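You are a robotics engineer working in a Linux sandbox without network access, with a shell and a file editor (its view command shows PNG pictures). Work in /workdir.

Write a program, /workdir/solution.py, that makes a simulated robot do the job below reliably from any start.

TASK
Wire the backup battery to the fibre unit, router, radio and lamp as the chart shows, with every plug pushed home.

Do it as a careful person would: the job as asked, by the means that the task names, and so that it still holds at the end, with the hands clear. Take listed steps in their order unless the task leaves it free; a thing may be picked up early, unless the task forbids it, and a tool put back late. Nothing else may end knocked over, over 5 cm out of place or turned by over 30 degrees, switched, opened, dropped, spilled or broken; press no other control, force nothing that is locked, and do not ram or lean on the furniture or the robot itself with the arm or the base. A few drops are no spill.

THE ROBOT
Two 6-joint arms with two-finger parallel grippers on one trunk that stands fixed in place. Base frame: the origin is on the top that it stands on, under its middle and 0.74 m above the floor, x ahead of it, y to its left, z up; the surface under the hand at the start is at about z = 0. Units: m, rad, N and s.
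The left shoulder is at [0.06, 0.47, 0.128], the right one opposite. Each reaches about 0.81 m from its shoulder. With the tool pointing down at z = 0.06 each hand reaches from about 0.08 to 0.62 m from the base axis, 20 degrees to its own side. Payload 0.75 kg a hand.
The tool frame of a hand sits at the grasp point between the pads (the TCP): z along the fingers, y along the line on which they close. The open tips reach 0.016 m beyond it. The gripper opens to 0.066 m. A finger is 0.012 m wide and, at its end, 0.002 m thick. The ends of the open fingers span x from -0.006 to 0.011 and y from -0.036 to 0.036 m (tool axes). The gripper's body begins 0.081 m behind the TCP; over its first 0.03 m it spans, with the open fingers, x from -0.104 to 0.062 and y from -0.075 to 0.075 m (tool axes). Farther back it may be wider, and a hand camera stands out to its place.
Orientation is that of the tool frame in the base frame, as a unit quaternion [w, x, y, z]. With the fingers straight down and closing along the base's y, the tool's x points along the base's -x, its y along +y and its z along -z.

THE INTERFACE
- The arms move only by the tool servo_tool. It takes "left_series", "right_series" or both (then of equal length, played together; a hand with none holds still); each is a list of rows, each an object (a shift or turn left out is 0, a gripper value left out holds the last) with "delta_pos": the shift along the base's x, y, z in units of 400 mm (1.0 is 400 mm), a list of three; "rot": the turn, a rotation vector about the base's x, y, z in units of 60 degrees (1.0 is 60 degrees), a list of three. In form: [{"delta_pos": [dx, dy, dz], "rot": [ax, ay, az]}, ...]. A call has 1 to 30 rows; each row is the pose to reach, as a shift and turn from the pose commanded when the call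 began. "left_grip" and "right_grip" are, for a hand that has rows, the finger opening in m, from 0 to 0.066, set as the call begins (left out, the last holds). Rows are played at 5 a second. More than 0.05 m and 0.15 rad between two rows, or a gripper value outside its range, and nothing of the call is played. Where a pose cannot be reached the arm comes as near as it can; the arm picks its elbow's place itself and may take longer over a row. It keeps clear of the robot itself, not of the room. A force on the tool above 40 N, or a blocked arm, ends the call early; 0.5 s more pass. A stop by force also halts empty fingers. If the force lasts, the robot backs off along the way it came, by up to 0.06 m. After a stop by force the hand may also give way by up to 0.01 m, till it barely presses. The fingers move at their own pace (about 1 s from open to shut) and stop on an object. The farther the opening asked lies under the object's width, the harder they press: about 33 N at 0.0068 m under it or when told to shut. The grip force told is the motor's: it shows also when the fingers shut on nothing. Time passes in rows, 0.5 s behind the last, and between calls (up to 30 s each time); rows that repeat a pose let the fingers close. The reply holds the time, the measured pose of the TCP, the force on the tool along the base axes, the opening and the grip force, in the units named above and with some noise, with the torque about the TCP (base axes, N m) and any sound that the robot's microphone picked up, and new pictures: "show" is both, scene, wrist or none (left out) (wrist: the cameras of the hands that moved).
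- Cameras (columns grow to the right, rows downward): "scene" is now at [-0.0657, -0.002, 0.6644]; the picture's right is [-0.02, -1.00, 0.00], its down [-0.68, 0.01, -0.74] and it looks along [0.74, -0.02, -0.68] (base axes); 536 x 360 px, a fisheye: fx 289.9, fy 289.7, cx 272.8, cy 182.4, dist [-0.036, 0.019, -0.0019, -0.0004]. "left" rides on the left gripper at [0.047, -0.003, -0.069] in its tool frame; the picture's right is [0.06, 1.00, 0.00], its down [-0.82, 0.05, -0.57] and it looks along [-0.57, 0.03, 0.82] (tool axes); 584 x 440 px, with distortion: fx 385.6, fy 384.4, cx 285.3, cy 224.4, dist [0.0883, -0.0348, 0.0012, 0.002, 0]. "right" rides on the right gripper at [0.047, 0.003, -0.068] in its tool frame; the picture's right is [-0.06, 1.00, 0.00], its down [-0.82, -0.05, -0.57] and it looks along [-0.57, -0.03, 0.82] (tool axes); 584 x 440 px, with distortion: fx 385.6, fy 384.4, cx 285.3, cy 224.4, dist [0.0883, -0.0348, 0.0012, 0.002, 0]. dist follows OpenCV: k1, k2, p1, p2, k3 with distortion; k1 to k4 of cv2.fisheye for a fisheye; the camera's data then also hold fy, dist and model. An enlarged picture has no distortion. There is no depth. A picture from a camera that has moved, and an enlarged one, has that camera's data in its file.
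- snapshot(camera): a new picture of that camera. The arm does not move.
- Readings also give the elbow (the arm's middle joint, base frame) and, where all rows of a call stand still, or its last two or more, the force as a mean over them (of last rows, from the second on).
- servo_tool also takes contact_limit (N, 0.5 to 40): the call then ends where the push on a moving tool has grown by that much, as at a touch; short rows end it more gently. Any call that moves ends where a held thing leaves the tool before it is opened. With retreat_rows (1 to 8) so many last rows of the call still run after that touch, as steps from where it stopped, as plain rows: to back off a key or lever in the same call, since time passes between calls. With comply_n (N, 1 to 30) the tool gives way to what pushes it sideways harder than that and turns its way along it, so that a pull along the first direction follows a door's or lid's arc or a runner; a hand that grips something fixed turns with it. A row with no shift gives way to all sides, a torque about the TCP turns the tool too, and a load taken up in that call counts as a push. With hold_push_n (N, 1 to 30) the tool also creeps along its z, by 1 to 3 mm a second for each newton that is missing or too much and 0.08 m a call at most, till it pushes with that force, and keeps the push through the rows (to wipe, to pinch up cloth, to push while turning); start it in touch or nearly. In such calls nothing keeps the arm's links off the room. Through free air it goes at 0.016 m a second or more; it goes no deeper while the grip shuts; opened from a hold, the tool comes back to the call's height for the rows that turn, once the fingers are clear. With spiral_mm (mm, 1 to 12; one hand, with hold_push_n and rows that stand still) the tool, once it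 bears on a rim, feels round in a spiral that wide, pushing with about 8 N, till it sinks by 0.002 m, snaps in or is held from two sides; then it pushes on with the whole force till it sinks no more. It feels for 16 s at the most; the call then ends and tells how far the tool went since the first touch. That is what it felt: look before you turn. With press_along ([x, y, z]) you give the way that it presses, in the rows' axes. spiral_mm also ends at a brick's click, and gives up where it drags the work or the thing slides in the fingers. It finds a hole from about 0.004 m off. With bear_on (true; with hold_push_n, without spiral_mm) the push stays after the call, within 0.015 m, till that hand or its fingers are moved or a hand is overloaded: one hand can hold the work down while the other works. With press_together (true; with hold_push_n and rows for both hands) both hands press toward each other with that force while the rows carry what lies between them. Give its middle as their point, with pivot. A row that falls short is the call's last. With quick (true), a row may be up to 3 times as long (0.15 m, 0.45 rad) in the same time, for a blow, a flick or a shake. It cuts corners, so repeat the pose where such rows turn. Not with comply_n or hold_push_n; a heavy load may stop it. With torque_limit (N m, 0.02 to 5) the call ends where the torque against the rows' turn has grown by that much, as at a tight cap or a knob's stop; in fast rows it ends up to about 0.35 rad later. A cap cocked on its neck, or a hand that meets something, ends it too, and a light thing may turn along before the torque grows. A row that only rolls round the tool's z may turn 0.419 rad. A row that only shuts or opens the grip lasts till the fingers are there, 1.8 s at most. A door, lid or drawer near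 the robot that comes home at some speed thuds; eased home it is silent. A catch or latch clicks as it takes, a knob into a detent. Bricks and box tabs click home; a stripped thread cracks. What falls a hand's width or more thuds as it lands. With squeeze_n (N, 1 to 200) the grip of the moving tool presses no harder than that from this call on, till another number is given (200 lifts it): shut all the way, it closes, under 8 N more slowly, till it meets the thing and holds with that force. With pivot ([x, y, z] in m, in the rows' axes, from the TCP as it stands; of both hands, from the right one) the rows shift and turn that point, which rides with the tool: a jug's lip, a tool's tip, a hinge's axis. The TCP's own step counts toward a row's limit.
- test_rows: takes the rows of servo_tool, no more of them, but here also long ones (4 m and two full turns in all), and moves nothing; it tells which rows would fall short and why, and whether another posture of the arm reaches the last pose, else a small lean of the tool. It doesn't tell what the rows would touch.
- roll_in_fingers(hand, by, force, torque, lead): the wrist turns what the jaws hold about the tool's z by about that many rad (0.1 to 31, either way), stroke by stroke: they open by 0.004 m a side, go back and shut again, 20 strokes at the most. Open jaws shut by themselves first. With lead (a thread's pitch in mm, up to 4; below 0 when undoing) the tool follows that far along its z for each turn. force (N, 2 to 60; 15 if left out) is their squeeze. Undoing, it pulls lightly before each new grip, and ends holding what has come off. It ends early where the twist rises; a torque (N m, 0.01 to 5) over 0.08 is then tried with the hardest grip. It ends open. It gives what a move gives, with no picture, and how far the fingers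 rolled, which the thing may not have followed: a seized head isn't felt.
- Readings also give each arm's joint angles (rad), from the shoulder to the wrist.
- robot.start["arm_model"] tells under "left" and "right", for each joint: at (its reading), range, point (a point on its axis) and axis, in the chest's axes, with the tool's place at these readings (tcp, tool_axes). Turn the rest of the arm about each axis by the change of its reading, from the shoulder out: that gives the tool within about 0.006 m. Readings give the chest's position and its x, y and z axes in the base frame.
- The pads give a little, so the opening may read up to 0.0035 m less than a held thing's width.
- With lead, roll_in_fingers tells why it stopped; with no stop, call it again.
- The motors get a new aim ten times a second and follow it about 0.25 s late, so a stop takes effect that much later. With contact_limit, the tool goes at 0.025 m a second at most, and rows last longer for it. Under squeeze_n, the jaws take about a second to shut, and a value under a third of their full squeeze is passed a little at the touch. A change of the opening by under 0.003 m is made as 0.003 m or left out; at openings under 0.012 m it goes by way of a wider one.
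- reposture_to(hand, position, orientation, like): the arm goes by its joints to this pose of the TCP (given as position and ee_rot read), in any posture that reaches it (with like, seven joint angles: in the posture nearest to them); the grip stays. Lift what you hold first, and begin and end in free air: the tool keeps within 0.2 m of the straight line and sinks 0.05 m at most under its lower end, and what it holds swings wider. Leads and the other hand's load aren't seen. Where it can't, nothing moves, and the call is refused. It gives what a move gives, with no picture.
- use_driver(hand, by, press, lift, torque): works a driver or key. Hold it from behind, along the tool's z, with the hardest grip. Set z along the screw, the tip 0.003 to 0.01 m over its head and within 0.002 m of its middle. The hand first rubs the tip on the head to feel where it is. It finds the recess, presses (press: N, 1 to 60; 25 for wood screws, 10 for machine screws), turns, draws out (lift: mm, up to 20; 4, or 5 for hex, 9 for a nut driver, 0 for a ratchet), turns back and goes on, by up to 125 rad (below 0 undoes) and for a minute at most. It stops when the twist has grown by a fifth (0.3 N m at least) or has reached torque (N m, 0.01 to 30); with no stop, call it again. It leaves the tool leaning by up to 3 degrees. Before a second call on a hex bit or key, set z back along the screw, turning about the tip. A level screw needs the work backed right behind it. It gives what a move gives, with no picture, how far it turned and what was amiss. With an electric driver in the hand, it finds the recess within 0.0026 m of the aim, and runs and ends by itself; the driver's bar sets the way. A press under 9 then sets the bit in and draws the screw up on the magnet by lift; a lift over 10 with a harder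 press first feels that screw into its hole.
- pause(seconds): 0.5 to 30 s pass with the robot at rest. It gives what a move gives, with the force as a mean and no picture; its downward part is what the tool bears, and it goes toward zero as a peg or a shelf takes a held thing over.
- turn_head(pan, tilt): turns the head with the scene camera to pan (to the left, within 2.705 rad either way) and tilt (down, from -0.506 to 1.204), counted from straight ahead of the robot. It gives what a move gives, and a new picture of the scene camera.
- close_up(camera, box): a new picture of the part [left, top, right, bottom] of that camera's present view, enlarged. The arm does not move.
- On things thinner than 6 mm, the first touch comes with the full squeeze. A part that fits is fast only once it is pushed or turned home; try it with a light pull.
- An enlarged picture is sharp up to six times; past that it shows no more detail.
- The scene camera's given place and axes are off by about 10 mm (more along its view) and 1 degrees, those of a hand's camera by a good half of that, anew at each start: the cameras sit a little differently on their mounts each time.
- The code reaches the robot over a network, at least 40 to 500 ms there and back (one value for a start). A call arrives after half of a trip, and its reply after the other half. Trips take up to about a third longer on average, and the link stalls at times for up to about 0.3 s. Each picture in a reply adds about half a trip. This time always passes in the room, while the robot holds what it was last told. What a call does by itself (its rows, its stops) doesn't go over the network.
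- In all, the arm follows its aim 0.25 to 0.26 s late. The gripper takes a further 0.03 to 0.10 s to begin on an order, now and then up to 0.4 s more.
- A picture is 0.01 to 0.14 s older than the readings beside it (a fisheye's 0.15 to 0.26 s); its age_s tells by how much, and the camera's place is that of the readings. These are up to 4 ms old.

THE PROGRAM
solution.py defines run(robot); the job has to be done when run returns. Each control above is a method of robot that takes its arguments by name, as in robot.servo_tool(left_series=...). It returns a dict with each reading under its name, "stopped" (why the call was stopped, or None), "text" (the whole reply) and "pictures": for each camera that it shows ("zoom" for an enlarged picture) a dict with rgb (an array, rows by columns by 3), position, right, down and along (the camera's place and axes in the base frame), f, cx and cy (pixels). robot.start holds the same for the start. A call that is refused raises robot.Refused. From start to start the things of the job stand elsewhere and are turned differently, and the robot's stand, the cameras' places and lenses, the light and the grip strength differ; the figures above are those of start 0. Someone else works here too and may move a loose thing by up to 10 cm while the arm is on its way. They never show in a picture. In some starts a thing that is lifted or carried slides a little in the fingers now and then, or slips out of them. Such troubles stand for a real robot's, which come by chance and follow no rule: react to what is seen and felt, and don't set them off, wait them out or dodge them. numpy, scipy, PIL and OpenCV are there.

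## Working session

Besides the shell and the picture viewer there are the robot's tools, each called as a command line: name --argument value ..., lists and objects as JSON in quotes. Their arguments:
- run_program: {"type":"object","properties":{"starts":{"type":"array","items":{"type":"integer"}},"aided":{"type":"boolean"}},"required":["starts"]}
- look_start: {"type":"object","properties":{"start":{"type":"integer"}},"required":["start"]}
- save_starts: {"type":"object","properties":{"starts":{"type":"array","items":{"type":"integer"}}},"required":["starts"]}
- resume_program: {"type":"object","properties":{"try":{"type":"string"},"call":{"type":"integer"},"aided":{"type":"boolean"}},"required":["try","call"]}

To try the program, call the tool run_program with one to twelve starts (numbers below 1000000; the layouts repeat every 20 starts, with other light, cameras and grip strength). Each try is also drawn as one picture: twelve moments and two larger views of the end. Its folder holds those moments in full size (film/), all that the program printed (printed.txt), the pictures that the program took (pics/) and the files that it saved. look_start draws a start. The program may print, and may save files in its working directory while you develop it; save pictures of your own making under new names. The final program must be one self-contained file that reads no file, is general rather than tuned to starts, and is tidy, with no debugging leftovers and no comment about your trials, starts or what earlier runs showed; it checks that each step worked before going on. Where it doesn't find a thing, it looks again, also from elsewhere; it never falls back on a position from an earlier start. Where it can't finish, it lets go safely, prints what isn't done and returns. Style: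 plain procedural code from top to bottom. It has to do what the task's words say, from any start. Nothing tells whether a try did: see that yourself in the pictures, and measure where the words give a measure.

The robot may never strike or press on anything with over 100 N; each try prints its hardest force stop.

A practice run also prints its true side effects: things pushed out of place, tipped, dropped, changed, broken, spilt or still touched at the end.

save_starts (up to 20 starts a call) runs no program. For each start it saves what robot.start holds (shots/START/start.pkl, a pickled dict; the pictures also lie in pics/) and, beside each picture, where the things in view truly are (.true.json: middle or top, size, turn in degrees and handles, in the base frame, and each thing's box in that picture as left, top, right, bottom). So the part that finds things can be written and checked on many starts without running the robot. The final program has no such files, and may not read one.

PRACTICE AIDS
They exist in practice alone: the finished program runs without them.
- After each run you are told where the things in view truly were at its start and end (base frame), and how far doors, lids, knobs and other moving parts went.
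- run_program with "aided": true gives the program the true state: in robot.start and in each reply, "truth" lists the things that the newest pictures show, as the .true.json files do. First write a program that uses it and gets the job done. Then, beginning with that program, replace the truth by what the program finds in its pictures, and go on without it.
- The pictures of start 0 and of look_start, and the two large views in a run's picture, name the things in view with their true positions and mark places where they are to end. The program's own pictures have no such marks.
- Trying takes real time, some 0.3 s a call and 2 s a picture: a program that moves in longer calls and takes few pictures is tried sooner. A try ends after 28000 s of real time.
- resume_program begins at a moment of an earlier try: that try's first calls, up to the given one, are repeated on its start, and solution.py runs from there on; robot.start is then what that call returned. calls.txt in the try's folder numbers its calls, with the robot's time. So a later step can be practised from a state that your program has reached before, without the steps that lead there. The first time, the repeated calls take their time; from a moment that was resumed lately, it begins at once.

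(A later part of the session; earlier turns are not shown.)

View /workdir/view/m.png

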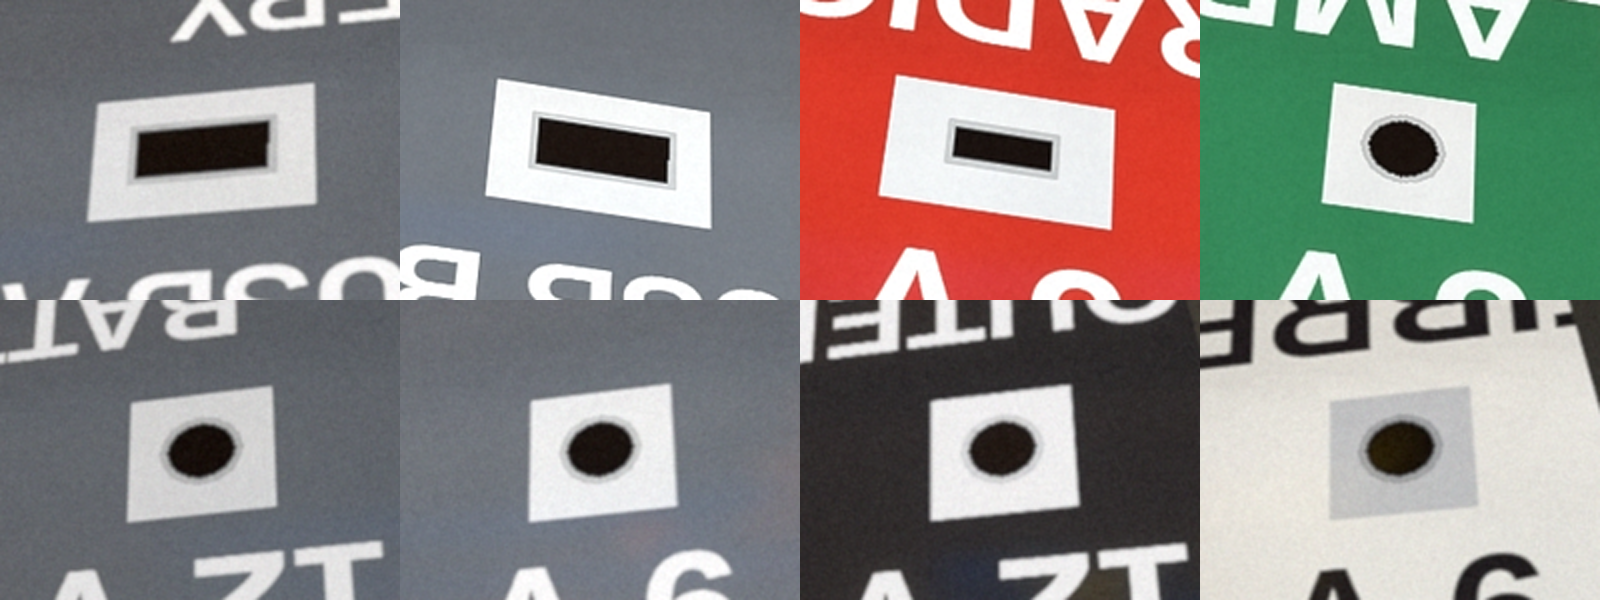

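```bash
cd /workdir; wc -l src/*.py dev/*.py; cat dev/b.sh; cat src/p0_head.py src/p1_arm.py src/p2_cam.py
```

```text
    16 src/p0_head.py
   173 src/p1_arm.py
    77 src/p2_cam.py
   173 src/p3_fit.py
    63 src/p4_room.py
   121 src/p5_table.py
   106 src/p6_board.py
   178 src/p7_pick.py
    43 src/p8_push.py
    11 dev/a1.py
     9 dev/a2.py
    14 dev/a3.py
    17 dev/a4.py
    13 dev/a5.py
    18 dev/a6.py
    15 dev/a7.py
    13 dev/a8.py
    78 dev/ba.py
    30 dev/cam.py
    42 dev/d1.py
    18 dev/d2.py
    18 dev/d3.py
    17 dev/e1.py
    16 dev/e2.py
    16 dev/e3.py
    13 dev/e4.py
    12 dev/e5.py
     7 dev/e6.py
    17 dev/e7.py
    20 dev/e8.py
    16 dev/e9.py
    42 dev/kin.py
    47 dev/kin2.py
    19 dev/look.py
    23 dev/mont.py
    29 dev/off.py
    24 dev/plot.py
    11 dev/t1.py
    55 dev/t2.py
    25 dev/t3.py
    19 dev/t4.py
    18 dev/t5.py
    26 dev/t6.py
    19 dev/t7.py
    23 dev/t8.py
    38 dev/t9.py
     9 dev/trace.py
     9 dev/xj.py
    51 dev/xlib.py
    41 dev/xvis.py
  1908 total
#!/bin/bash
cd /workdir; cat src/p*.py "${@/#/dev/}" > solution.py; python3 -c "exec(open('solution.py').read())" && (python3 -m pyflakes solution.py 2>/dev/null | head; true)
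"""Wire the backup battery to the four devices as the chart shows."""
from types import SimpleNamespace

import cv2
import numpy as np
from scipy.spatial.transform import Rotation

HANDS = ('left', 'right')
SIDE = {'left': 1, 'right': -1}
X, Y, Z = np.eye(3)


class Setback(Exception):
    """A step did not work; the job takes a new look and tries again."""


# ---------------------------------------------------------------- the arms

SHOULDER = np.array([0.06, 0.47, 0.128])
UPPER_ARM = np.array([0.05955, 0.0, 0.3])
FOREARM = 0.3
WRIST_TO_TCP = 0.1993
REACH = 0.599
JOINT_RANGE = np.array([[-3.054, -1.815, 0.035, -3.054, -1.832, -3.054],
                        [3.054, 1.221, 3.106, 3.054, 2.199, 3.054]])
TOOL_ON_WRIST = np.array([[0.0, 0, 1], [0, 1, 0], [-1, 0, 0]])
# A joint rests short of its aim by its sag, and by its friction on the side it came from (rad).
SAG = np.array([0.0, -0.019, -0.007, 0.001, 0.0, 0.0])
FRICTION = np.array([0.002, 0.015, 0.007, 0.003, 0.003, 0.002])
STIFFNESS = np.array([70.0, 130.0, 100.0, 60.0, 55.0, 30.0])


def turn(vector):
    return Rotation.from_rotvec(vector).as_matrix()


def turn_vector(matrix):
    return Rotation.from_matrix(matrix).as_rotvec()


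def unit(vector):
    return vector / np.linalg.norm(vector)


def heading(degrees):
    return np.array([np.cos(np.radians(degrees)), np.sin(np.radians(degrees)), 0.0])


def wrap(degrees):
    return (degrees + 180) % 360 - 180


def hand_axes(yaw, pitch=0.0, roll=0.0):
    """Fingers down, camera side towards yaw, the wrist leant that way by pitch; roll is about the level x."""
    return Rotation.from_euler('ZXY', [yaw, roll, pitch], degrees=True).as_matrix() * [1, -1, -1]


def forward(hand, joints):
    """Place and axes of the tool, and its Jacobian."""
    side = SIDE[hand]
    pivots = np.array([[0, 0, -side], Y, Y, [-side, 0, 0], Y, [-side, 0, 0]], float)
    links = [SHOULDER * [1, side, 1], 0 * X, UPPER_ARM, FOREARM * X, 0 * X, 0 * X]
    place, axes, points, lines = np.zeros(3), np.eye(3), [], []
    for pivot, link, angle in zip(pivots, links, joints - [0, 0, np.pi / 2, 0, 0, 0]):
        place = place + axes @ link
        points.append(place)
        lines.append(axes @ pivot)
        axes = axes @ turn(pivot * angle)
    place = place + axes[:, 0] * WRIST_TO_TCP
    return place, axes @ TOOL_ON_WRIST, np.vstack([np.cross(lines, place - points).T, np.transpose(lines)])


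def wrist_offset(hand, place, axes):
    return place - axes[:, 2] * WRIST_TO_TCP - SHOULDER * [1, SIDE[hand], 1]


def inverse(hand, place, axes):
    side = SIDE[hand]
    wrist = wrist_offset(hand, place, axes)
    upper, bend = np.linalg.norm(UPPER_ARM), np.arctan2(UPPER_ARM[0], UPPER_ARM[2])
    span = min(np.linalg.norm(wrist), upper + FOREARM - 1e-4)
    bearing = np.arctan2(wrist[1], wrist[0])
    rise = np.arctan2(wrist[2], np.hypot(wrist[0], wrist[1]))
    shoulder = np.pi / 2 - rise - bend - np.arccos((upper ** 2 + span ** 2 - FOREARM ** 2) / (2 * upper * span))
    elbow = np.pi + bend - np.arccos((upper ** 2 + FOREARM ** 2 - span ** 2) / (2 * upper * FOREARM))
    rest = turn(Y * (np.pi / 2 - shoulder - elbow)) @ turn(-Z * bearing) @ axes @ TOOL_ON_WRIST.T
    return np.array([-side * bearing, shoulder, elbow, -side * np.arctan2(rest[1, 0], -rest[2, 0]),
                     np.arccos(np.clip(rest[0, 0], -1, 1)), -side * np.arctan2(rest[0, 1], rest[0, 2])])


def reachable(hand, place, axes, slack=0.0, joint_slack=0.04):
    if np.linalg.norm(wrist_offset(hand, place, axes)) > REACH - slack:
        return False
    joints = inverse(hand, place, axes)
    return bool(np.all(joints > JOINT_RANGE[0] + joint_slack) and np.all(joints < JOINT_RANGE[1] - joint_slack))


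def lean_to_reach(hand, place, axes):
    """The axes, leant towards the shoulder as far as it takes to reach the place."""
    for _ in range(120):
        wrist = wrist_offset(hand, place, axes)
        if np.linalg.norm(wrist) <= REACH:
            break
        axes = turn(0.005 * unit(np.cross(axes[:, 2], wrist))) @ axes
    return axes


def tool_pose(job, hand):
    w, x, y, z = job.reading[hand + '_ee_rot']
    return np.array(job.reading[hand + '_position']), Rotation.from_quat([x, y, z, w]).as_matrix()


def joints_now(job, hand):
    return inverse(hand, *tool_pose(job, hand))


def opening(job, hand):
    return job.reading[hand + '_opening']


def take_command(job, hand, place, axes):
    """Go to a pose by the joints, after which the commanded pose is known exactly."""
    x, y, z, w = Rotation.from_matrix(axes).as_quat()
    joints = inverse(hand, place, axes)
    job.reading = job.robot.reposture_to(hand=hand, position=place.tolist(), orientation=[w, x, y, z],
                                         like=np.insert(joints, 2, 0.0).tolist())
    job.aim[hand] = joints


def play(job, hand, aims, grip=None):
    """Command these joint angles one after the other, in rows short enough for the servo."""
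    path = [job.aim[hand]]
    for aim in np.clip(aims, JOINT_RANGE[0] + 0.005, JOINT_RANGE[1] - 0.005):
        (place, axes, _), (last_place, last_axes, _) = forward(hand, aim), forward(hand, path[-1])
        length = max(np.linalg.norm(place - last_place) / 0.04, np.linalg.norm(turn_vector(axes @ last_axes.T)) / 0.13)
        path += list(np.linspace(path[-1], aim, int(length) + 2)[1:])
    for first in range(1, len(path), 22):
        start, start_axes, _ = forward(hand, job.aim[hand])
        rows = []
        for aim in path[first:first + 22]:
            place, axes, _ = forward(hand, aim)
            rows.append({'delta_pos': ((place - start) / 0.4).tolist(),
                         'rot': (turn_vector(axes @ start_axes.T) / (np.pi / 3)).tolist()})
        order = {hand + '_series': rows}
        if grip is not None and first == 1:
            order[hand + '_grip'] = float(grip)
        job.reading = job.robot.servo_tool(**order)
        job.aim[hand] = aim
        job.clicked = job.clicked or 'click' in job.reading['text']
        if job.reading['stopped']:
            job.aim[hand] = joints_now(job, hand)
            raise Setback('the %s arm stopped: %s' % (hand, job.reading['stopped']))


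def joint_path(hand, joints, poses, pace):
    """Joint angles along straight lines through the poses."""
    path = [joints]
    for place, axes in poses:
        begin, end = path[-1], inverse(hand, place, lean_to_reach(hand, place, axes))
        start = forward(hand, begin)[0]
        count = int(max(np.linalg.norm(place - start) / pace, np.abs(end - begin)[3:].max() / 0.12)) + 1
        for share in np.arange(1, count + 1) / count:
            blend = begin + share * (end - begin)
            between = start + share * (place - start)
            joints = inverse(hand, between, lean_to_reach(hand, between, forward(hand, blend)[1]))
            path.append(joints if np.abs(joints - blend).max() < 1.0 else blend)


def move(job, hand, *poses, pace=0.03, grip=None):
    """Take the tool through the poses, making up for sag and friction; gives how far each joint fell short."""
    path, aims = joint_path(hand, joints_now(job, hand), poses, pace), []
    for joints, step in zip(path[1:], np.diff(path, axis=0)):
        job.way[hand] = np.where(np.abs(step) > 0.001, np.sign(step), job.way[hand])
        aims.append(joints + SAG + FRICTION * job.way[hand] + job.trim[hand])
    play(job, hand, aims + aims[-1:] * 2, grip)
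    return path[-1] - joints_now(job, hand)


def nudge(job, hand, place, axes, pace=0.012, gain=0.6):
    """A short move in free air, from whose shortfall the next one learns."""
    short = move(job, hand, (place, axes), pace=pace)
    job.trim[hand] = np.clip(job.trim[hand] + gain * short, -0.03, 0.03)


def set_grip(job, hand, width):
    play(job, hand, [job.aim[hand]] * 5, width)


# ---------------------------------------------------------------- the hand cameras

def camera_of(job, hand, picture):
    """A picture with its lens, and its place corrected by what the fingertips showed."""
    left, _, right = np.linalg.svd(np.c_[picture['right'], picture['down'], picture['along']])
    axes = left @ right
    tool_axes = axes @ job.mount[hand].axes.T
    place = np.array(picture['position'])
    return SimpleNamespace(
        rgb=np.ascontiguousarray(picture['rgb']), smooth=cv2.GaussianBlur(picture['rgb'].astype(np.float32), (0, 0), 1.0),
        axes=axes, place=place + tool_axes @ job.mount[hand].error,
        tool=(place - tool_axes @ job.mount[hand].place, tool_axes),
        focal=np.array([picture['f'], picture.get('fy', picture['f'])]),
        centre=np.array([picture['cx'], picture['cy']]), bend=picture.get('dist'))


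def project(view, points):
    local = (np.asarray(points) - view.place) @ view.axes
    flat = local[..., :2] / np.maximum(local[..., 2:], 1e-3)
    if view.bend is not None:
        k1, k2, p1, p2, k3 = view.bend
        x, y = flat[..., 0], flat[..., 1]
        square = np.minimum(x * x + y * y, 1.5)
        gain = 1 + square * (k1 + square * (k2 + square * k3))
        flat = np.stack([x * gain + 2 * p1 * x * y + p2 * (square + 2 * x * x),
                         y * gain + 2 * p2 * x * y + p1 * (square + 2 * y * y)], -1)
    return flat * view.focal + view.centre


def sample(image, pixels):
    pixels = np.asarray(pixels, np.float32)
    return cv2.remap(image, pixels[..., 0], pixels[..., 1], cv2.INTER_LINEAR, borderMode=cv2.BORDER_REPLICATE)


def snapshot(job, hand):
    return camera_of(job, hand, job.robot.snapshot(camera=hand)['pictures'][hand])


def close_up(job, hand, points):
    """An enlarged picture that holds these points, or None where they are out of view."""
    whole = SimpleNamespace(**vars(job.lens[hand]))
    place, axes = tool_pose(job, hand)
    whole.place, whole.axes = place + axes @ (job.mount[hand].place + job.mount[hand].error), axes @ job.mount[hand].axes
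    size = np.array(whole.rgb.shape[1::-1], float)
    pixels = project(whole, points)
    middle = (pixels.min(0) + pixels.max(0)) / 2
    if np.any(middle < 0) or np.any(middle > size):
        return None
    half = size / 2 * np.clip((np.ptp(pixels, axis=0) / size).max(), 0.18, 0.9)
    middle = np.clip(middle, half, size - half)
    box = np.clip(np.r_[middle - half, middle + half], 0, np.r_[size, size])
    return camera_of(job, hand, job.robot.close_up(camera=hand, box=box.tolist())['pictures']['zoom'])


def aim_camera(job, hand, place, target, yaw=0.0):
    """The tool pose that puts the camera at a place, looking at a target."""
    mount = job.mount[hand]
    axes = hand_axes(yaw, -35)
    along, wanted = axes @ mount.axes[:, 2], unit(np.subtract(target, place))
    axes = turn(unit(np.cross(along, wanted)) * np.arccos(along @ wanted)) @ axes
    return place - axes @ mount.place, axes


def new_job(robot):
    job = SimpleNamespace(robot=robot, reading=robot.start, aim={}, way={}, trim={}, mount={}, lens={}, clicked=False,
                          busy=None, board=SimpleNamespace(place=0.33 * X, axes=np.eye(3)))
    for hand in HANDS:
        picture = robot.start['pictures'][hand]
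        place, axes = tool_pose(job, hand)
        left, _, right = np.linalg.svd(np.c_[picture['right'], picture['down'], picture['along']])
        job.mount[hand] = SimpleNamespace(place=axes.T @ (picture['position'] - place), axes=axes.T @ left @ right,
                                          error=np.zeros(3))
        job.lens[hand] = camera_of(job, hand, picture)
        job.way[hand], job.trim[hand] = np.zeros(6), np.zeros(6)
    return job
```

```bash
cd /workdir; cat src/p3_fit.py src/p4_room.py
```

```text
# ---------------------------------------------------------------- fitting shapes to edges
# A shape is a list of convex parts (corners, mix). The mix weighs red, green and blue so that the
# part is brighter than what lies around it; ANY_MIX stands for an edge of any colour.

ANY_MIX = (0.0, 0.0, 0.0)


def placed(corners, place, axes):
    return place + np.asarray(corners) @ axes.T


def box(xs, ys, zs):
    return np.array([[x, y, z] for x in xs for y in ys for z in zs], float)


def hull_of(view, corners):
    """The corners on the outline of a convex part, their pixels, and the outward normal of each side."""
    pixels = project(view, corners)
    ring = cv2.convexHull(pixels.astype(np.float32), returnPoints=False)[:, 0]
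    sides = np.roll(pixels[ring], -1, axis=0) - pixels[ring]
    lengths = np.maximum(np.linalg.norm(sides, axis=1), 1e-9)
    return corners[ring], pixels[ring], sides[:, ::-1] * [1, -1] / lengths[:, None], lengths


def outline(view, parts, place, axes, spacing, covers):
    """Points on the outlines of the parts that nothing covers, with their outward normals and mixes."""
    hulls = [hull_of(view, corners) for corners in covers]
    found = []
    for corners, mix in parts:
        hull = ring, _, normals, lengths = hull_of(view, placed(corners, place, axes))
        marks = np.r_[0, np.cumsum(lengths)]
        along = np.arange(spacing / 2, min(marks[-1], 4000), spacing)
        side = np.searchsorted(marks, along) - 1
        share = ((along - marks[side]) / lengths[side])[:, None]
        points = ring[side] * (1 - share) + np.roll(ring, -1, axis=0)[side] * share
        pixels = project(view, points)
        shown = np.all((pixels > 3) & (pixels < np.array(view.rgb.shape[1::-1]) - 4), axis=1)
        for _, rim, outward, _ in hulls:
            shown &= ((pixels[:, None] - rim) * outward).sum(2).max(1) > 2.5
        found.append(np.c_[points, normals[side], np.tile(mix, (len(side), 1))][shown])
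        hulls.append(hull)
    return np.split(np.concatenate(found), [3, 5], axis=1)


def edge_strength(drop, mixes):
    return np.where(mixes.any(-1), (drop * mixes).sum(-1), 0.6 * np.linalg.norm(drop, axis=-1))


def slide_shape(view, parts, place, axes, reach, contrast, depths=(0.0,), covers=()):
    """Try the shape at all shifts across the line of sight; gives the share of edges met at the best, and its place."""
    sight = unit(place - view.place)
    best = (0.0, place)
    for depth in depths:
        moved = place + depth * sight
        scale = view.focal[0] / ((moved - view.place) @ view.axes[:, 2])
        stride = max(1.5, reach * scale / 22)
        points, normals, mixes = outline(view, parts, moved, axes, max(0.0018 * scale, 3.0), covers)
        if len(points) < 8:
            continue
        pixels, normals = project(view, points), normals * (1 + stride)
        steps = np.arange(-reach * scale, reach * scale + stride, stride)
        shifts = np.stack(np.meshgrid(steps, steps), -1).reshape(-1, 1, 2)
        drop = sample(view.smooth, shifts + pixels - normals) - sample(view.smooth, shifts + pixels + normals)
        scores = np.clip(edge_strength(drop, mixes) / contrast, -0.3, 1).mean(1)
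        if scores.max() > best[0]:
            best = (scores.max(), moved + view.axes[:, :2] @ shifts[scores.argmax(), 0] / scale)
    return best


def find_edges(view, pixels, normals, mixes, reach):
    """How far along each normal the strongest edge lies, and how strong it is."""
    steps = np.arange(-reach - 1.5, reach + 1.6, 0.5)
    profile = sample(view.smooth, pixels[:, None] + steps[:, None] * normals[:, None])
    drop = edge_strength(profile[:, :-4] - profile[:, 4:], mixes[:, None])
    peak = (drop * (1 - 0.4 * (steps[2:-2] / reach) ** 2))[:, 1:-1].argmax(1) + 1
    before, at, after = (drop[np.arange(len(drop)), peak + k] for k in (-1, 0, 1))
    fine = np.clip(0.25 * (after - before) / np.maximum(2 * at - before - after, 1e-3), -0.5, 0.5)
    return steps[peak + 2] + fine, at


def fit_shape(view, parts, place, axes, spread, contrast, covers=(), reaches=(10, 7, 4, 3, 2, 2)):
    """Lay the outlines on the picture's edges; spread is how far place and turn may be off, in the shape's axes."""
    change, share = np.zeros(6), 0.0
    spread = np.array(spread, float)
    moved, turned = place, axes
    for reach in reaches:
        points, normals, mixes = outline(view, parts, moved, turned, 3.0, covers)
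        if len(points) < 20:
            return SimpleNamespace(place=place, axes=axes, share=0.0)
        pixels = project(view, points)
        gaps, strength = find_edges(view, pixels, normals, mixes, reach)
        motions = list(axes.T) + [np.cross(axis, points - moved) for axis in axes.T]
        slopes = np.transpose([((project(view, points + 1e-5 * motion) - pixels) * normals).sum(1) / 1e-5
                               for motion in motions])
        trust = np.clip(strength / contrast - 0.3, 0, 1)
        step = np.zeros(6)
        for width in (2.0, 1.0, 0.6, 0.5):
            weights = trust * np.maximum(0, 1 - ((gaps - slopes @ step) / (0.6 + width * reach)) ** 2) ** 2
            step = np.linalg.solve(slopes.T * weights @ slopes + np.diag(spread ** -2),
                                   slopes.T @ (weights * gaps) - change / spread ** 2)
        change += step
        moved, turned = place + axes @ change[:3], axes @ turn(change[3:])
        share = np.mean((trust > 0.1) & (np.abs(gaps - slopes @ step) < 1.5))
    return SimpleNamespace(place=moved, axes=turned, share=share)


# ---------------------------------------------------------------- the shapes of fingers, plugs and sockets

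FINGER = np.r_[box((-0.001, 0.009), (0.0, 0.0013), [0.016]), box((-0.0147, 0.0167), (0.0036, 0.0193), [-0.024])]
FINGER_MIX = (-1.0, 0.0, 1.0)
METAL_MIX = (-0.6, 0.0, 1.0)
MIX = {'blue': (-0.5, 0.0, 1.0), 'yellow': (0.5, 0.5, -0.6), 'orange': (1.0, 0.0, -0.6), 'white': (0.0, 0.0, 1.0)}
BODY = 0.028
# Widths and heights of the body, the metal tip, the socket's plate and its hole; then the tip's length.
KINDS = {'round': SimpleNamespace(body=(0.01245, 0.01245), tip=(0.0055, 0.0055), plate=(0.014, 0.014),
                                  hole=(0.0065, 0.0065), length=0.0093),
         'flat': SimpleNamespace(body=(0.017, 0.010), tip=(0.012, 0.0045), plate=(0.022, 0.014),
                                 hole=(0.013, 0.0055), length=0.009),
         'small': SimpleNamespace(body=(0.017, 0.010), tip=(0.0083, 0.0026), plate=(0.022, 0.014),
                                  hole=(0.0093, 0.0036), length=0.0065)}


def fingers(width):
    return [(FINGER + Y * width / 2) * [1, side, 1] for side in (1, -1)]


def section(x, size, radius):
    """Points round a cross-section with rounded corners, square to the x axis."""
    angles = np.linspace(0, np.pi / 2, 7)
    corner = np.c_[np.full(7, x), np.array(size) / 2 - radius + radius * np.c_[np.cos(angles), np.sin(angles)]]
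    return np.concatenate([corner * [1, y, z] for y in (1, -1) for z in (1, -1)])


def plug_body(kind):
    """The body's corners; the plug's x points out of its tip, from the body's middle."""
    size, rounding, rings = np.array(KINDS[kind].body), 0.0015 if kind == 'round' else 0.0018, []
    for angle in np.linspace(0, np.pi / 2, 4):
        inset = rounding * (1 - np.cos(angle))
        radius = (size[0] / 2 if kind == 'round' else rounding) - inset
        rings.append(section(rounding * (1 - np.sin(angle)) - BODY / 2, size - 2 * inset, radius))
    rear = np.concatenate(rings)
    return np.r_[rear, section(BODY / 2, size, size[0] / 2) if kind == 'round' else rear * [-1, 1, 1]]


def plug_tip(kind):
    size, end = np.array(KINDS[kind].tip), BODY / 2 + KINDS[kind].length
    nose = size / 2 if kind == 'round' else size * [1, 0.5] - [0.0012, 0]
    return np.concatenate([section(x, across, across[0] / 2 if kind == 'round' else 0.0)
                           for x, across in ((BODY / 2, size), (end - 0.002, size), (end, nose))])


def plug_collar():
    return np.r_[section(-BODY / 2, (0.008, 0.008), 0.004), section(-BODY / 2 - 0.012, (0.008, 0.008), 0.004)]


def socket_parts(kind):
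    """The hole and the plate round it; the socket's x points into it."""
    sizes = KINDS[kind]
    return [(section(0, sizes.hole, sizes.hole[0] / 2 if kind == 'round' else 0.0), (-0.33, -0.33, -0.33)),
            (section(0, sizes.plate, 0.0), ANY_MIX)]


def calibrate_camera(job, hand, view):
    """Find the open fingertips against the table, and from them where the camera sits on the hand."""
    place, axes = view.tool
    parts = [(corners, FINGER_MIX) for corners in fingers(opening(job, hand))]
    _, guess = slide_shape(view, parts, place, axes, 0.016, 30, np.arange(-0.026, 0.027, 0.002))
    fit = fit_shape(view, parts, guess, axes, [0.003] * 3 + [0.004] * 3, 12)
    if fit.share > 0.7:
        job.mount[hand].error = job.mount[hand].error - axes.T @ (fit.place - place)
    return fit.share > 0.7


# ---------------------------------------------------------------- keeping clear of the things on the board

# Boxes in the board's frame (its origin lies under the middle of the battery's face): x from, y from, x to, y to, top.
OBSTACLES = np.array([[-0.13, -0.106, 0.0, 0.106, 0.108],      # battery
                      [-0.074, -0.062, -0.056, 0.062, 0.149],  # its handle
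                      [-0.06, 0.13, 0.0, 0.27, 0.106],         # radio
                      [-0.055, 0.21, -0.035, 0.255, 0.196],    # its aerial
                      [-0.09, 0.305, -0.005, 0.387, 0.153],    # lamp
                      [-0.09, -0.39, 0.0, 0.39, 0.070],        # router, fibre unit and the lamp's foot
                      [-0.095, -0.27, -0.07, -0.15, 0.172],    # the router's aerials
                      [-0.30, -0.19, -0.16, 0.19, 0.40]])      # chart
HAND = np.concatenate([box((-0.015, 0.017), (-0.035, 0.035), [-0.025]),
                       box((-0.022, 0.03), (-0.05, 0.0, 0.05), [-0.06]),
                       box((-0.03, 0.005, 0.04), np.linspace(-0.075, 0.075, 9), (-0.081, -0.11)),
                       box((-0.04, -0.055, -0.07, -0.085), (-0.022, 0.0, 0.022), [-0.099]),
                       box([-0.104], (-0.022, 0.0, 0.022), (-0.11, -0.13)),
                       box([0.065], (-0.022, 0.022), (-0.065, -0.1))])
ARM_RADIUS = 0.042


def is_clear(job, hand, joints):
    """Whether hand and arm keep off the table and the things on the board, with room for the readings' errors."""
    place, axes, _ = forward(hand, joints)
    shoulder, wrist = SHOULDER * [1, SIDE[hand], 1], place - axes[:, 2] * WRIST_TO_TCP
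    elbow = shoulder + turn(-Z * SIDE[hand] * joints[0]) @ turn(Y * joints[1]) @ UPPER_ARM
    links = np.r_[np.linspace(shoulder, elbow, 10), np.linspace(elbow, wrist, 14), np.linspace(wrist, place, 6)[1:3]]
    points = (np.r_[placed(HAND, place, axes), links] - job.board.place) @ job.board.axes
    room = np.r_[0.002 + 0.06 * np.linalg.norm(HAND, axis=1), np.full(len(links), ARM_RADIUS)]
    beyond = np.maximum(points[:, None] - OBSTACLES[:, 2:], 0)
    beyond[..., :2] = np.maximum(beyond[..., :2], OBSTACLES[:, :2] - points[:, None, :2])
    return bool(np.all(np.minimum(np.linalg.norm(beyond, axis=2).min(1), points[:, 2]) > room))


def feasible(job, hand, place, axes, slack=0.004):
    return reachable(hand, place, axes, slack, 0.1) and is_clear(job, hand, inverse(hand, place, axes))


def travel(job, hand, place, axes, grip=None, heights=(0.10, 0.14, 0.18, 0.22), pace=0.035):
    """Go up, across and down to a pose, no higher than it takes to keep clear; the other arm makes way first."""
    if job.busy not in (None, hand):
        park(job, job.busy)
    job.busy = hand
    start, start_axes = tool_pose(job, hand)
    for height in heights:
        poses = [(np.r_[start[:2], max(start[2], height)], start_axes), (np.r_[place[:2], max(place[2], height)], axes),
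                 (place, axes)]
        path = joint_path(hand, joints_now(job, hand), poses[:2], 0.02)
        if all(is_clear(job, hand, joints) for joints in path if forward(hand, joints)[0][2] > height - 0.005):
            break
    move(job, hand, *poses, pace=pace, grip=grip)


def park_pose(hand):
    return np.array([0.42, 0.46 * SIDE[hand], 0.22]), hand_axes(100 * SIDE[hand])


def park(job, hand):
    job.busy = hand
    travel(job, hand, *park_pose(hand), heights=(0.14, 0.18, 0.22))
    take_command(job, hand, *park_pose(hand))
    job.trim[hand], job.busy = np.zeros(6), None
```

```bash
cd /workdir; cat src/p5_table.py src/p6_board.py
```

```text
# ---------------------------------------------------------------- finding the leads on the table

COLOURS = tuple(MIX)
BOARD_EDGE = 0.014


def colour_of(rgb):
    """The number of the lead colour that each pixel is nearest to."""
    red, green, blue = np.moveaxis(np.asarray(rgb, float), -1, 0)
    return np.select([blue > 1.35 * red, blue > 0.68 * red, green - blue > 0.7 * (red - blue)],
                     [COLOURS.index(name) for name in ('blue', 'white', 'yellow')], COLOURS.index('orange'))


def table_map(job, hand, view, middle, half, height=0.004):
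    """The table round a point as seen from above, 1 mm a cell: the cells, which are seen, and the lead colour in each."""
    xs, ys = (middle[k] + np.arange(-half[k], half[k], 0.001) for k in (0, 1))
    cells = np.stack(np.meshgrid(xs, ys, [height], indexing='ij'), -1)[:, :, 0]
    pixels = project(view, cells)
    free = np.ones(view.rgb.shape[:2], np.uint8)
    for corners in fingers(opening(job, hand)):
        longer = np.r_[corners, corners[4:] + (corners[4:] - corners[:4]) * 0.3]
        cv2.fillConvexPoly(free, np.clip(hull_of(view, placed(longer, *view.tool))[1], -9000, 9000).astype(np.int32), 0)
    free = cv2.erode(free, np.ones((7, 7)), borderValue=0)
    ahead = (cells - job.board.place) @ job.board.axes[:, 0]
    seen = (sample(free, pixels) > 0) & (ahead > BOARD_EDGE)
    rgb = sample(view.rgb, pixels)
    if seen.any():
        rgb[~seen] = np.median(rgb[seen], axis=0)
    wood = cv2.medianBlur(rgb, 51).astype(float) + 1
    colours = colour_of(rgb)
    stands_out = np.where(colours == COLOURS.index('blue'), rgb[..., 2] > 1.3 * wood[..., 2],
                          (rgb / wood)[..., :2].mean(-1) > 1.27)
    return SimpleNamespace(cells=cells, seen=seen, colours=np.where(seen & stands_out, colours, -1))


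def plug_guesses(table, colour):
    """Where the map holds something of this colour with the outline of a plug, the likeliest first."""
    own = (table.colours == COLOURS.index(colour)).astype(np.float32)
    own_or_hidden = np.maximum(own, 0.5 * ((table.colours >= 0) | ~table.seen)).astype(np.float32)
    x, y = np.mgrid[-30:31, -30:31]
    scores, angles = [], np.arange(0, 360, 10)
    for angle in angles:
        along, across = x * heading(angle)[0] + y * heading(angle)[1], abs(y * heading(angle)[0] - x * heading(angle)[1])
        body, collar = (abs(along) < 13) & (across < 5.5), (abs(along + 22) < 6) & (across < 2.5)
        flanks, ahead = (abs(along) < 18) & (abs(across - 12.5) < 2), (abs(along - 22) < 5) & (across < 7)
        scores.append(cv2.filter2D(own_or_hidden, -1, body / body.sum(), borderType=cv2.BORDER_CONSTANT)
                      + cv2.filter2D(own, -1, 0.3 * (body / body.sum() + collar / collar.sum() - ahead / ahead.sum())
                                     - flanks / flanks.sum(), borderType=cv2.BORDER_CONSTANT))
    best, guesses = np.max(scores, 0), []
    while best.max() > 1.1 and len(guesses) < 6:
        row, column = np.unravel_index(best.argmax(), best.shape)
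        guesses.append(SimpleNamespace(place=table.cells[row, column] * [1, 1, 0] + 0.006 * Z, score=best.max(),
                                       axes=turn(Z * np.radians(angles[np.argmax(scores, 0)[row, column]]))))
        cv2.circle(best, (int(column), int(row)), 30, 0, -1)
    return guesses


def fit_plug(view, colour, kind, place, axes, spread, covers, reaches=(12, 8, 5, 3, 2, 2)):
    parts = [(plug_body(kind), MIX[colour])]
    fit = SimpleNamespace(place=place, axes=axes)
    for stage in (reaches, (3, 2, 2)):
        fit = fit_shape(view, parts, fit.place, fit.axes, spread, 20,
                        [*covers, placed(plug_collar(), fit.place, fit.axes)], stage)
    return SimpleNamespace(colour=colour, kind=kind, **vars(fit))


def recognise_plug(job, hand, guess, colour, kinds, reach=0.006):
    """Enlarge a guess; gives the plug there, of the kind whose body and tip fit best, or None."""
    view = close_up(job, hand, guess.place + box(*[(-0.024 - reach, 0.024 + reach)] * 2, [0.0]))
    if view is None:
        return None
    covers = [placed(corners, *view.tool) for corners in fingers(opening(job, hand))]
    span = np.linalg.norm(guess.place - view.place)
    best, found = 0.0, None
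    for kind in kinds:
        score, place = slide_shape(view, [(plug_body(kind), MIX[colour])], guess.place, guess.axes, reach, 40,
                                   np.linspace(-0.09, 0.09, 7) * span, covers)
        plug = fit_plug(view, colour, kind, place, guess.axes, [0.05 * span] * 3 + [0.03, 0.03, 0.1], covers)
        body = placed(plug_body(kind), plug.place, plug.axes)
        metal = slide_shape(view, [(plug_tip(kind), METAL_MIX)], plug.place, plug.axes, 0.0003, 25, covers=[*covers, body])[0]
        top = sample(view.smooth, project(view, placed(box(np.linspace(-0.012, 0.012, 9), (-0.003, 0, 0.003), [0.002]),
                                                       plug.place, plug.axes))[None])
        own = colour_of(np.median(top[0], axis=0)) == COLOURS.index(colour)
        trace('recognise', colour, kind, score, plug.share, metal, own, plug.place)
        if own and plug.share > 0.6 and abs(plug.place[2]) < 0.03 and plug.share + 0.5 * metal > best:
            best, found = plug.share + 0.5 * metal, plug
    return found


# Where the camera stands and where it looks, across the table, for the looks that cover one side of it.
LOOKS = ((0.50, 0.50), (0.36, 0.36), (0.22, 0.22), (0.11, 0.06))


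def look_down(job, hand, across, towards):
    """Look at the table from above; gives its map."""
    ahead = job.board.place[0] + 0.16
    for height in (0.32, 0.30, 0.28):
        pose = aim_camera(job, hand, np.array([ahead, across, height]), (ahead - 0.005, towards, 0), 25 * SIDE[hand] * abs(across) / 0.5)
        if reachable(hand, *pose):
            break
    travel(job, hand, *pose, grip=0.066)
    return table_map(job, hand, snapshot(job, hand), (ahead + 0.005, towards), (0.16, 0.18))


def looks_from(across):
    """All the looks at the table, those nearest to a place first."""
    looks = [(hand, SIDE[hand] * stand, SIDE[hand] * towards) for hand in HANDS for stand, towards in LOOKS]
    return sorted(looks, key=lambda look: abs(look[2] - across))


def find_plug(job, colour, kind, kinds, across):
    """Look over the table, from a place outwards, for a loose plug of this colour and kind."""
    for hand, stand, towards in looks_from(across):
        guesses = plug_guesses(look_down(job, hand, stand, towards), colour)
        for guess in sorted(guesses, key=lambda guess: (guess.score < 1.4, abs(guess.place[1] - across))):
            plug = recognise_plug(job, hand, guess, colour, kinds)
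            if plug and plug.kind == kind:
                return plug
    raise Setback('no loose %s plug is in sight' % colour)


# ---------------------------------------------------------------- the board and its sockets

# Each socket's kind and its distance to the left of the battery's middle.
SOCKETS = {'9 V': ('round', -0.075), '12 V': ('round', -0.025), 'USB A': ('flat', 0.025), 'USB B': ('flat', 0.075),
           'router': ('round', -0.202), 'fibre unit': ('round', -0.346), 'radio': ('small', 0.198), 'lamp': ('round', 0.346)}
PORTS = tuple(SOCKETS)[:4]
SOCKET_HEIGHT = 0.042
INWARDS = np.diag([-1.0, -1.0, 1.0])


def match_ports(view, face):
    """How well and where a row of dark holes in light plates lies on the upright plane at this distance."""
    ys, zs = np.arange(-0.30, 0.26, 0.001), np.arange(0.01, 0.075, 0.001)
    cells = np.stack(np.meshgrid([face], ys, zs, indexing='ij'), -1)[0]
    light = sample(view.smooth.min(2), project(view, cells))
    scores = []
    for kind, across in (SOCKETS[port] for port in PORTS):
        wide = round((KINDS[kind].plate[0] + KINDS[kind].hole[0]) * 250)
        rim = np.min([np.roll(light, step, (0, 1)) for step in ((wide, 0), (-wide, 0), (0, 5), (0, -5))], axis=0)
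        spot = cv2.dilate(np.clip((rim - light) / (rim + 20), 0, 1), np.ones((3, 3)))
        scores.append(np.roll(spot, -round(across * 1000), 0))
    total = np.sort(scores, axis=0)[:3].mean(0)
    return total.max(), cells[np.unravel_index(total.argmax(), total.shape)]


def find_board(job):
    """Find the battery's ports; the devices stand in a row with them."""
    for hand, stand, towards in (('left', 0.13, 0.0), ('right', -0.13, -0.03), ('left', 0.17, 0.07), ('right', -0.17, -0.1)):
        travel(job, hand, *aim_camera(job, hand, np.array([0.47, stand, 0.21]), (0.30, towards, 0.04), 15 * SIDE[hand]))
        view = snapshot(job, hand)
        score, place = max((match_ports(view, face) for face in np.arange(0.23, 0.385, 0.005)), key=lambda match: match[0])
        parts = [(corners - Y * SOCKETS[port][1], mix) for port in PORTS for corners, mix in socket_parts(SOCKETS[port][0])]
        covers = [placed(corners, *view.tool) for corners in fingers(opening(job, hand))]
        fit = fit_shape(view, parts, place, INWARDS, [0.01] * 3 + [0.05] * 3, 15, covers, (4, 3, 2, 2))
        trace('board', score, place, fit.share, fit.place)
        if score > 0.3 and fit.share > 0.6:
            job.board = SimpleNamespace(place=fit.place * [1, 1, 0], axes=np.eye(3))
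            return
    raise Setback('the battery is not in sight')


def tool_for(place, axes, held):
    """The tool pose that puts what it holds, given in the tool's frame, at this pose."""
    tool_axes = axes @ held.axes.T
    return place - tool_axes @ held.place, tool_axes


def plug_before(socket, gap):
    """The pose of a plug whose tip is this far in front of the socket."""
    return socket.place - socket.axes[:, 0] * (gap + KINDS[socket.kind].length + BODY / 2), socket.axes


def fit_socket(view, socket, reach, covers):
    parts = socket_parts(socket.kind)
    _, place = slide_shape(view, parts, socket.place, socket.axes, reach, 40, np.linspace(-reach, reach, 9), covers)
    return fit_shape(view, parts, place, socket.axes, [reach / 3] * 3 + [0.06] * 3, 10, covers)


def look_at_socket(job, socket, reach):
    """Stand the empty hand in front of a socket, as it will hold the plug; gives the picture and the socket's fit."""
    hand = 'left' if socket.place[1] > 0 else 'right'
    axes = hand_axes(10 * SIDE[hand], 12)
    place = socket.place + [0.06, 0, 0.03]
    travel(job, hand, place, lean_to_reach(hand, place, axes), grip=0.045, heights=(0.07, 0.1, 0.14, 0.18))
    view = close_up(job, hand, placed(box((-0.03, 0), *[(-0.016 - reach, 0.016 + reach)] * 2), socket.place, socket.axes))
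    if view is None:
        raise Setback('the socket of the %s is out of view' % socket.name)
    return hand, view, fit_socket(view, socket, reach, [placed(corners, *view.tool) for corners in fingers(opening(job, hand))])


def find_sockets(job):
    """Look at each socket from near by, and lay the board's frame along them."""
    job.sockets = {}
    for name in ('USB A', 'USB B', 'radio', 'lamp', '12 V', '9 V', 'router', 'fibre unit'):
        kind, across = SOCKETS[name]
        socket = SimpleNamespace(name=name, kind=kind, axes=job.board.axes @ INWARDS, across=across,
                                 place=placed([0, across, SOCKET_HEIGHT], job.board.place, job.board.axes))
        for reach in (0.016, 0.024):
            _, view, fit = look_at_socket(job, socket, reach)
            trace('socket', name, fit.share, fit.place, np.degrees(turn_vector(fit.axes @ INWARDS)))
            if fit.share > 0.6:
                break
        else:
            raise Setback('the socket of the %s is not in sight' % name)
        socket.place = fit.place
        job.sockets[name] = socket
        offsets = np.array([known.across for known in job.sockets.values()])
        places = np.array([known.place for known in job.sockets.values()])
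        spread = offsets - offsets.mean()
        job.board.axes = turn(-Z * (spread @ places[:, 0]) / (spread @ spread + 0.005))
        job.board.place = (places.mean(0) - job.board.axes[:, 1] * offsets.mean()) * [1, 1, 0]


def calibrate_cameras(job):
    for hand in HANDS:
        for across in (0.40, 0.30, 0.22, 0.35):
            travel(job, hand, *aim_camera(job, hand, np.array([0.48, across * SIDE[hand], 0.28]),
                                          (0.46, across * SIDE[hand], 0), 20 * SIDE[hand]), grip=0.04, heights=(0.2,))
            set_grip(job, hand, 0.04)
            view = close_up(job, hand, placed(box((-0.015, 0.02), (-0.042, 0.042), [0.016]), *tool_pose(job, hand)))
            if calibrate_camera(job, hand, view):
                break
        else:
            raise Setback('the %s fingertips are not in sight' % hand)
```

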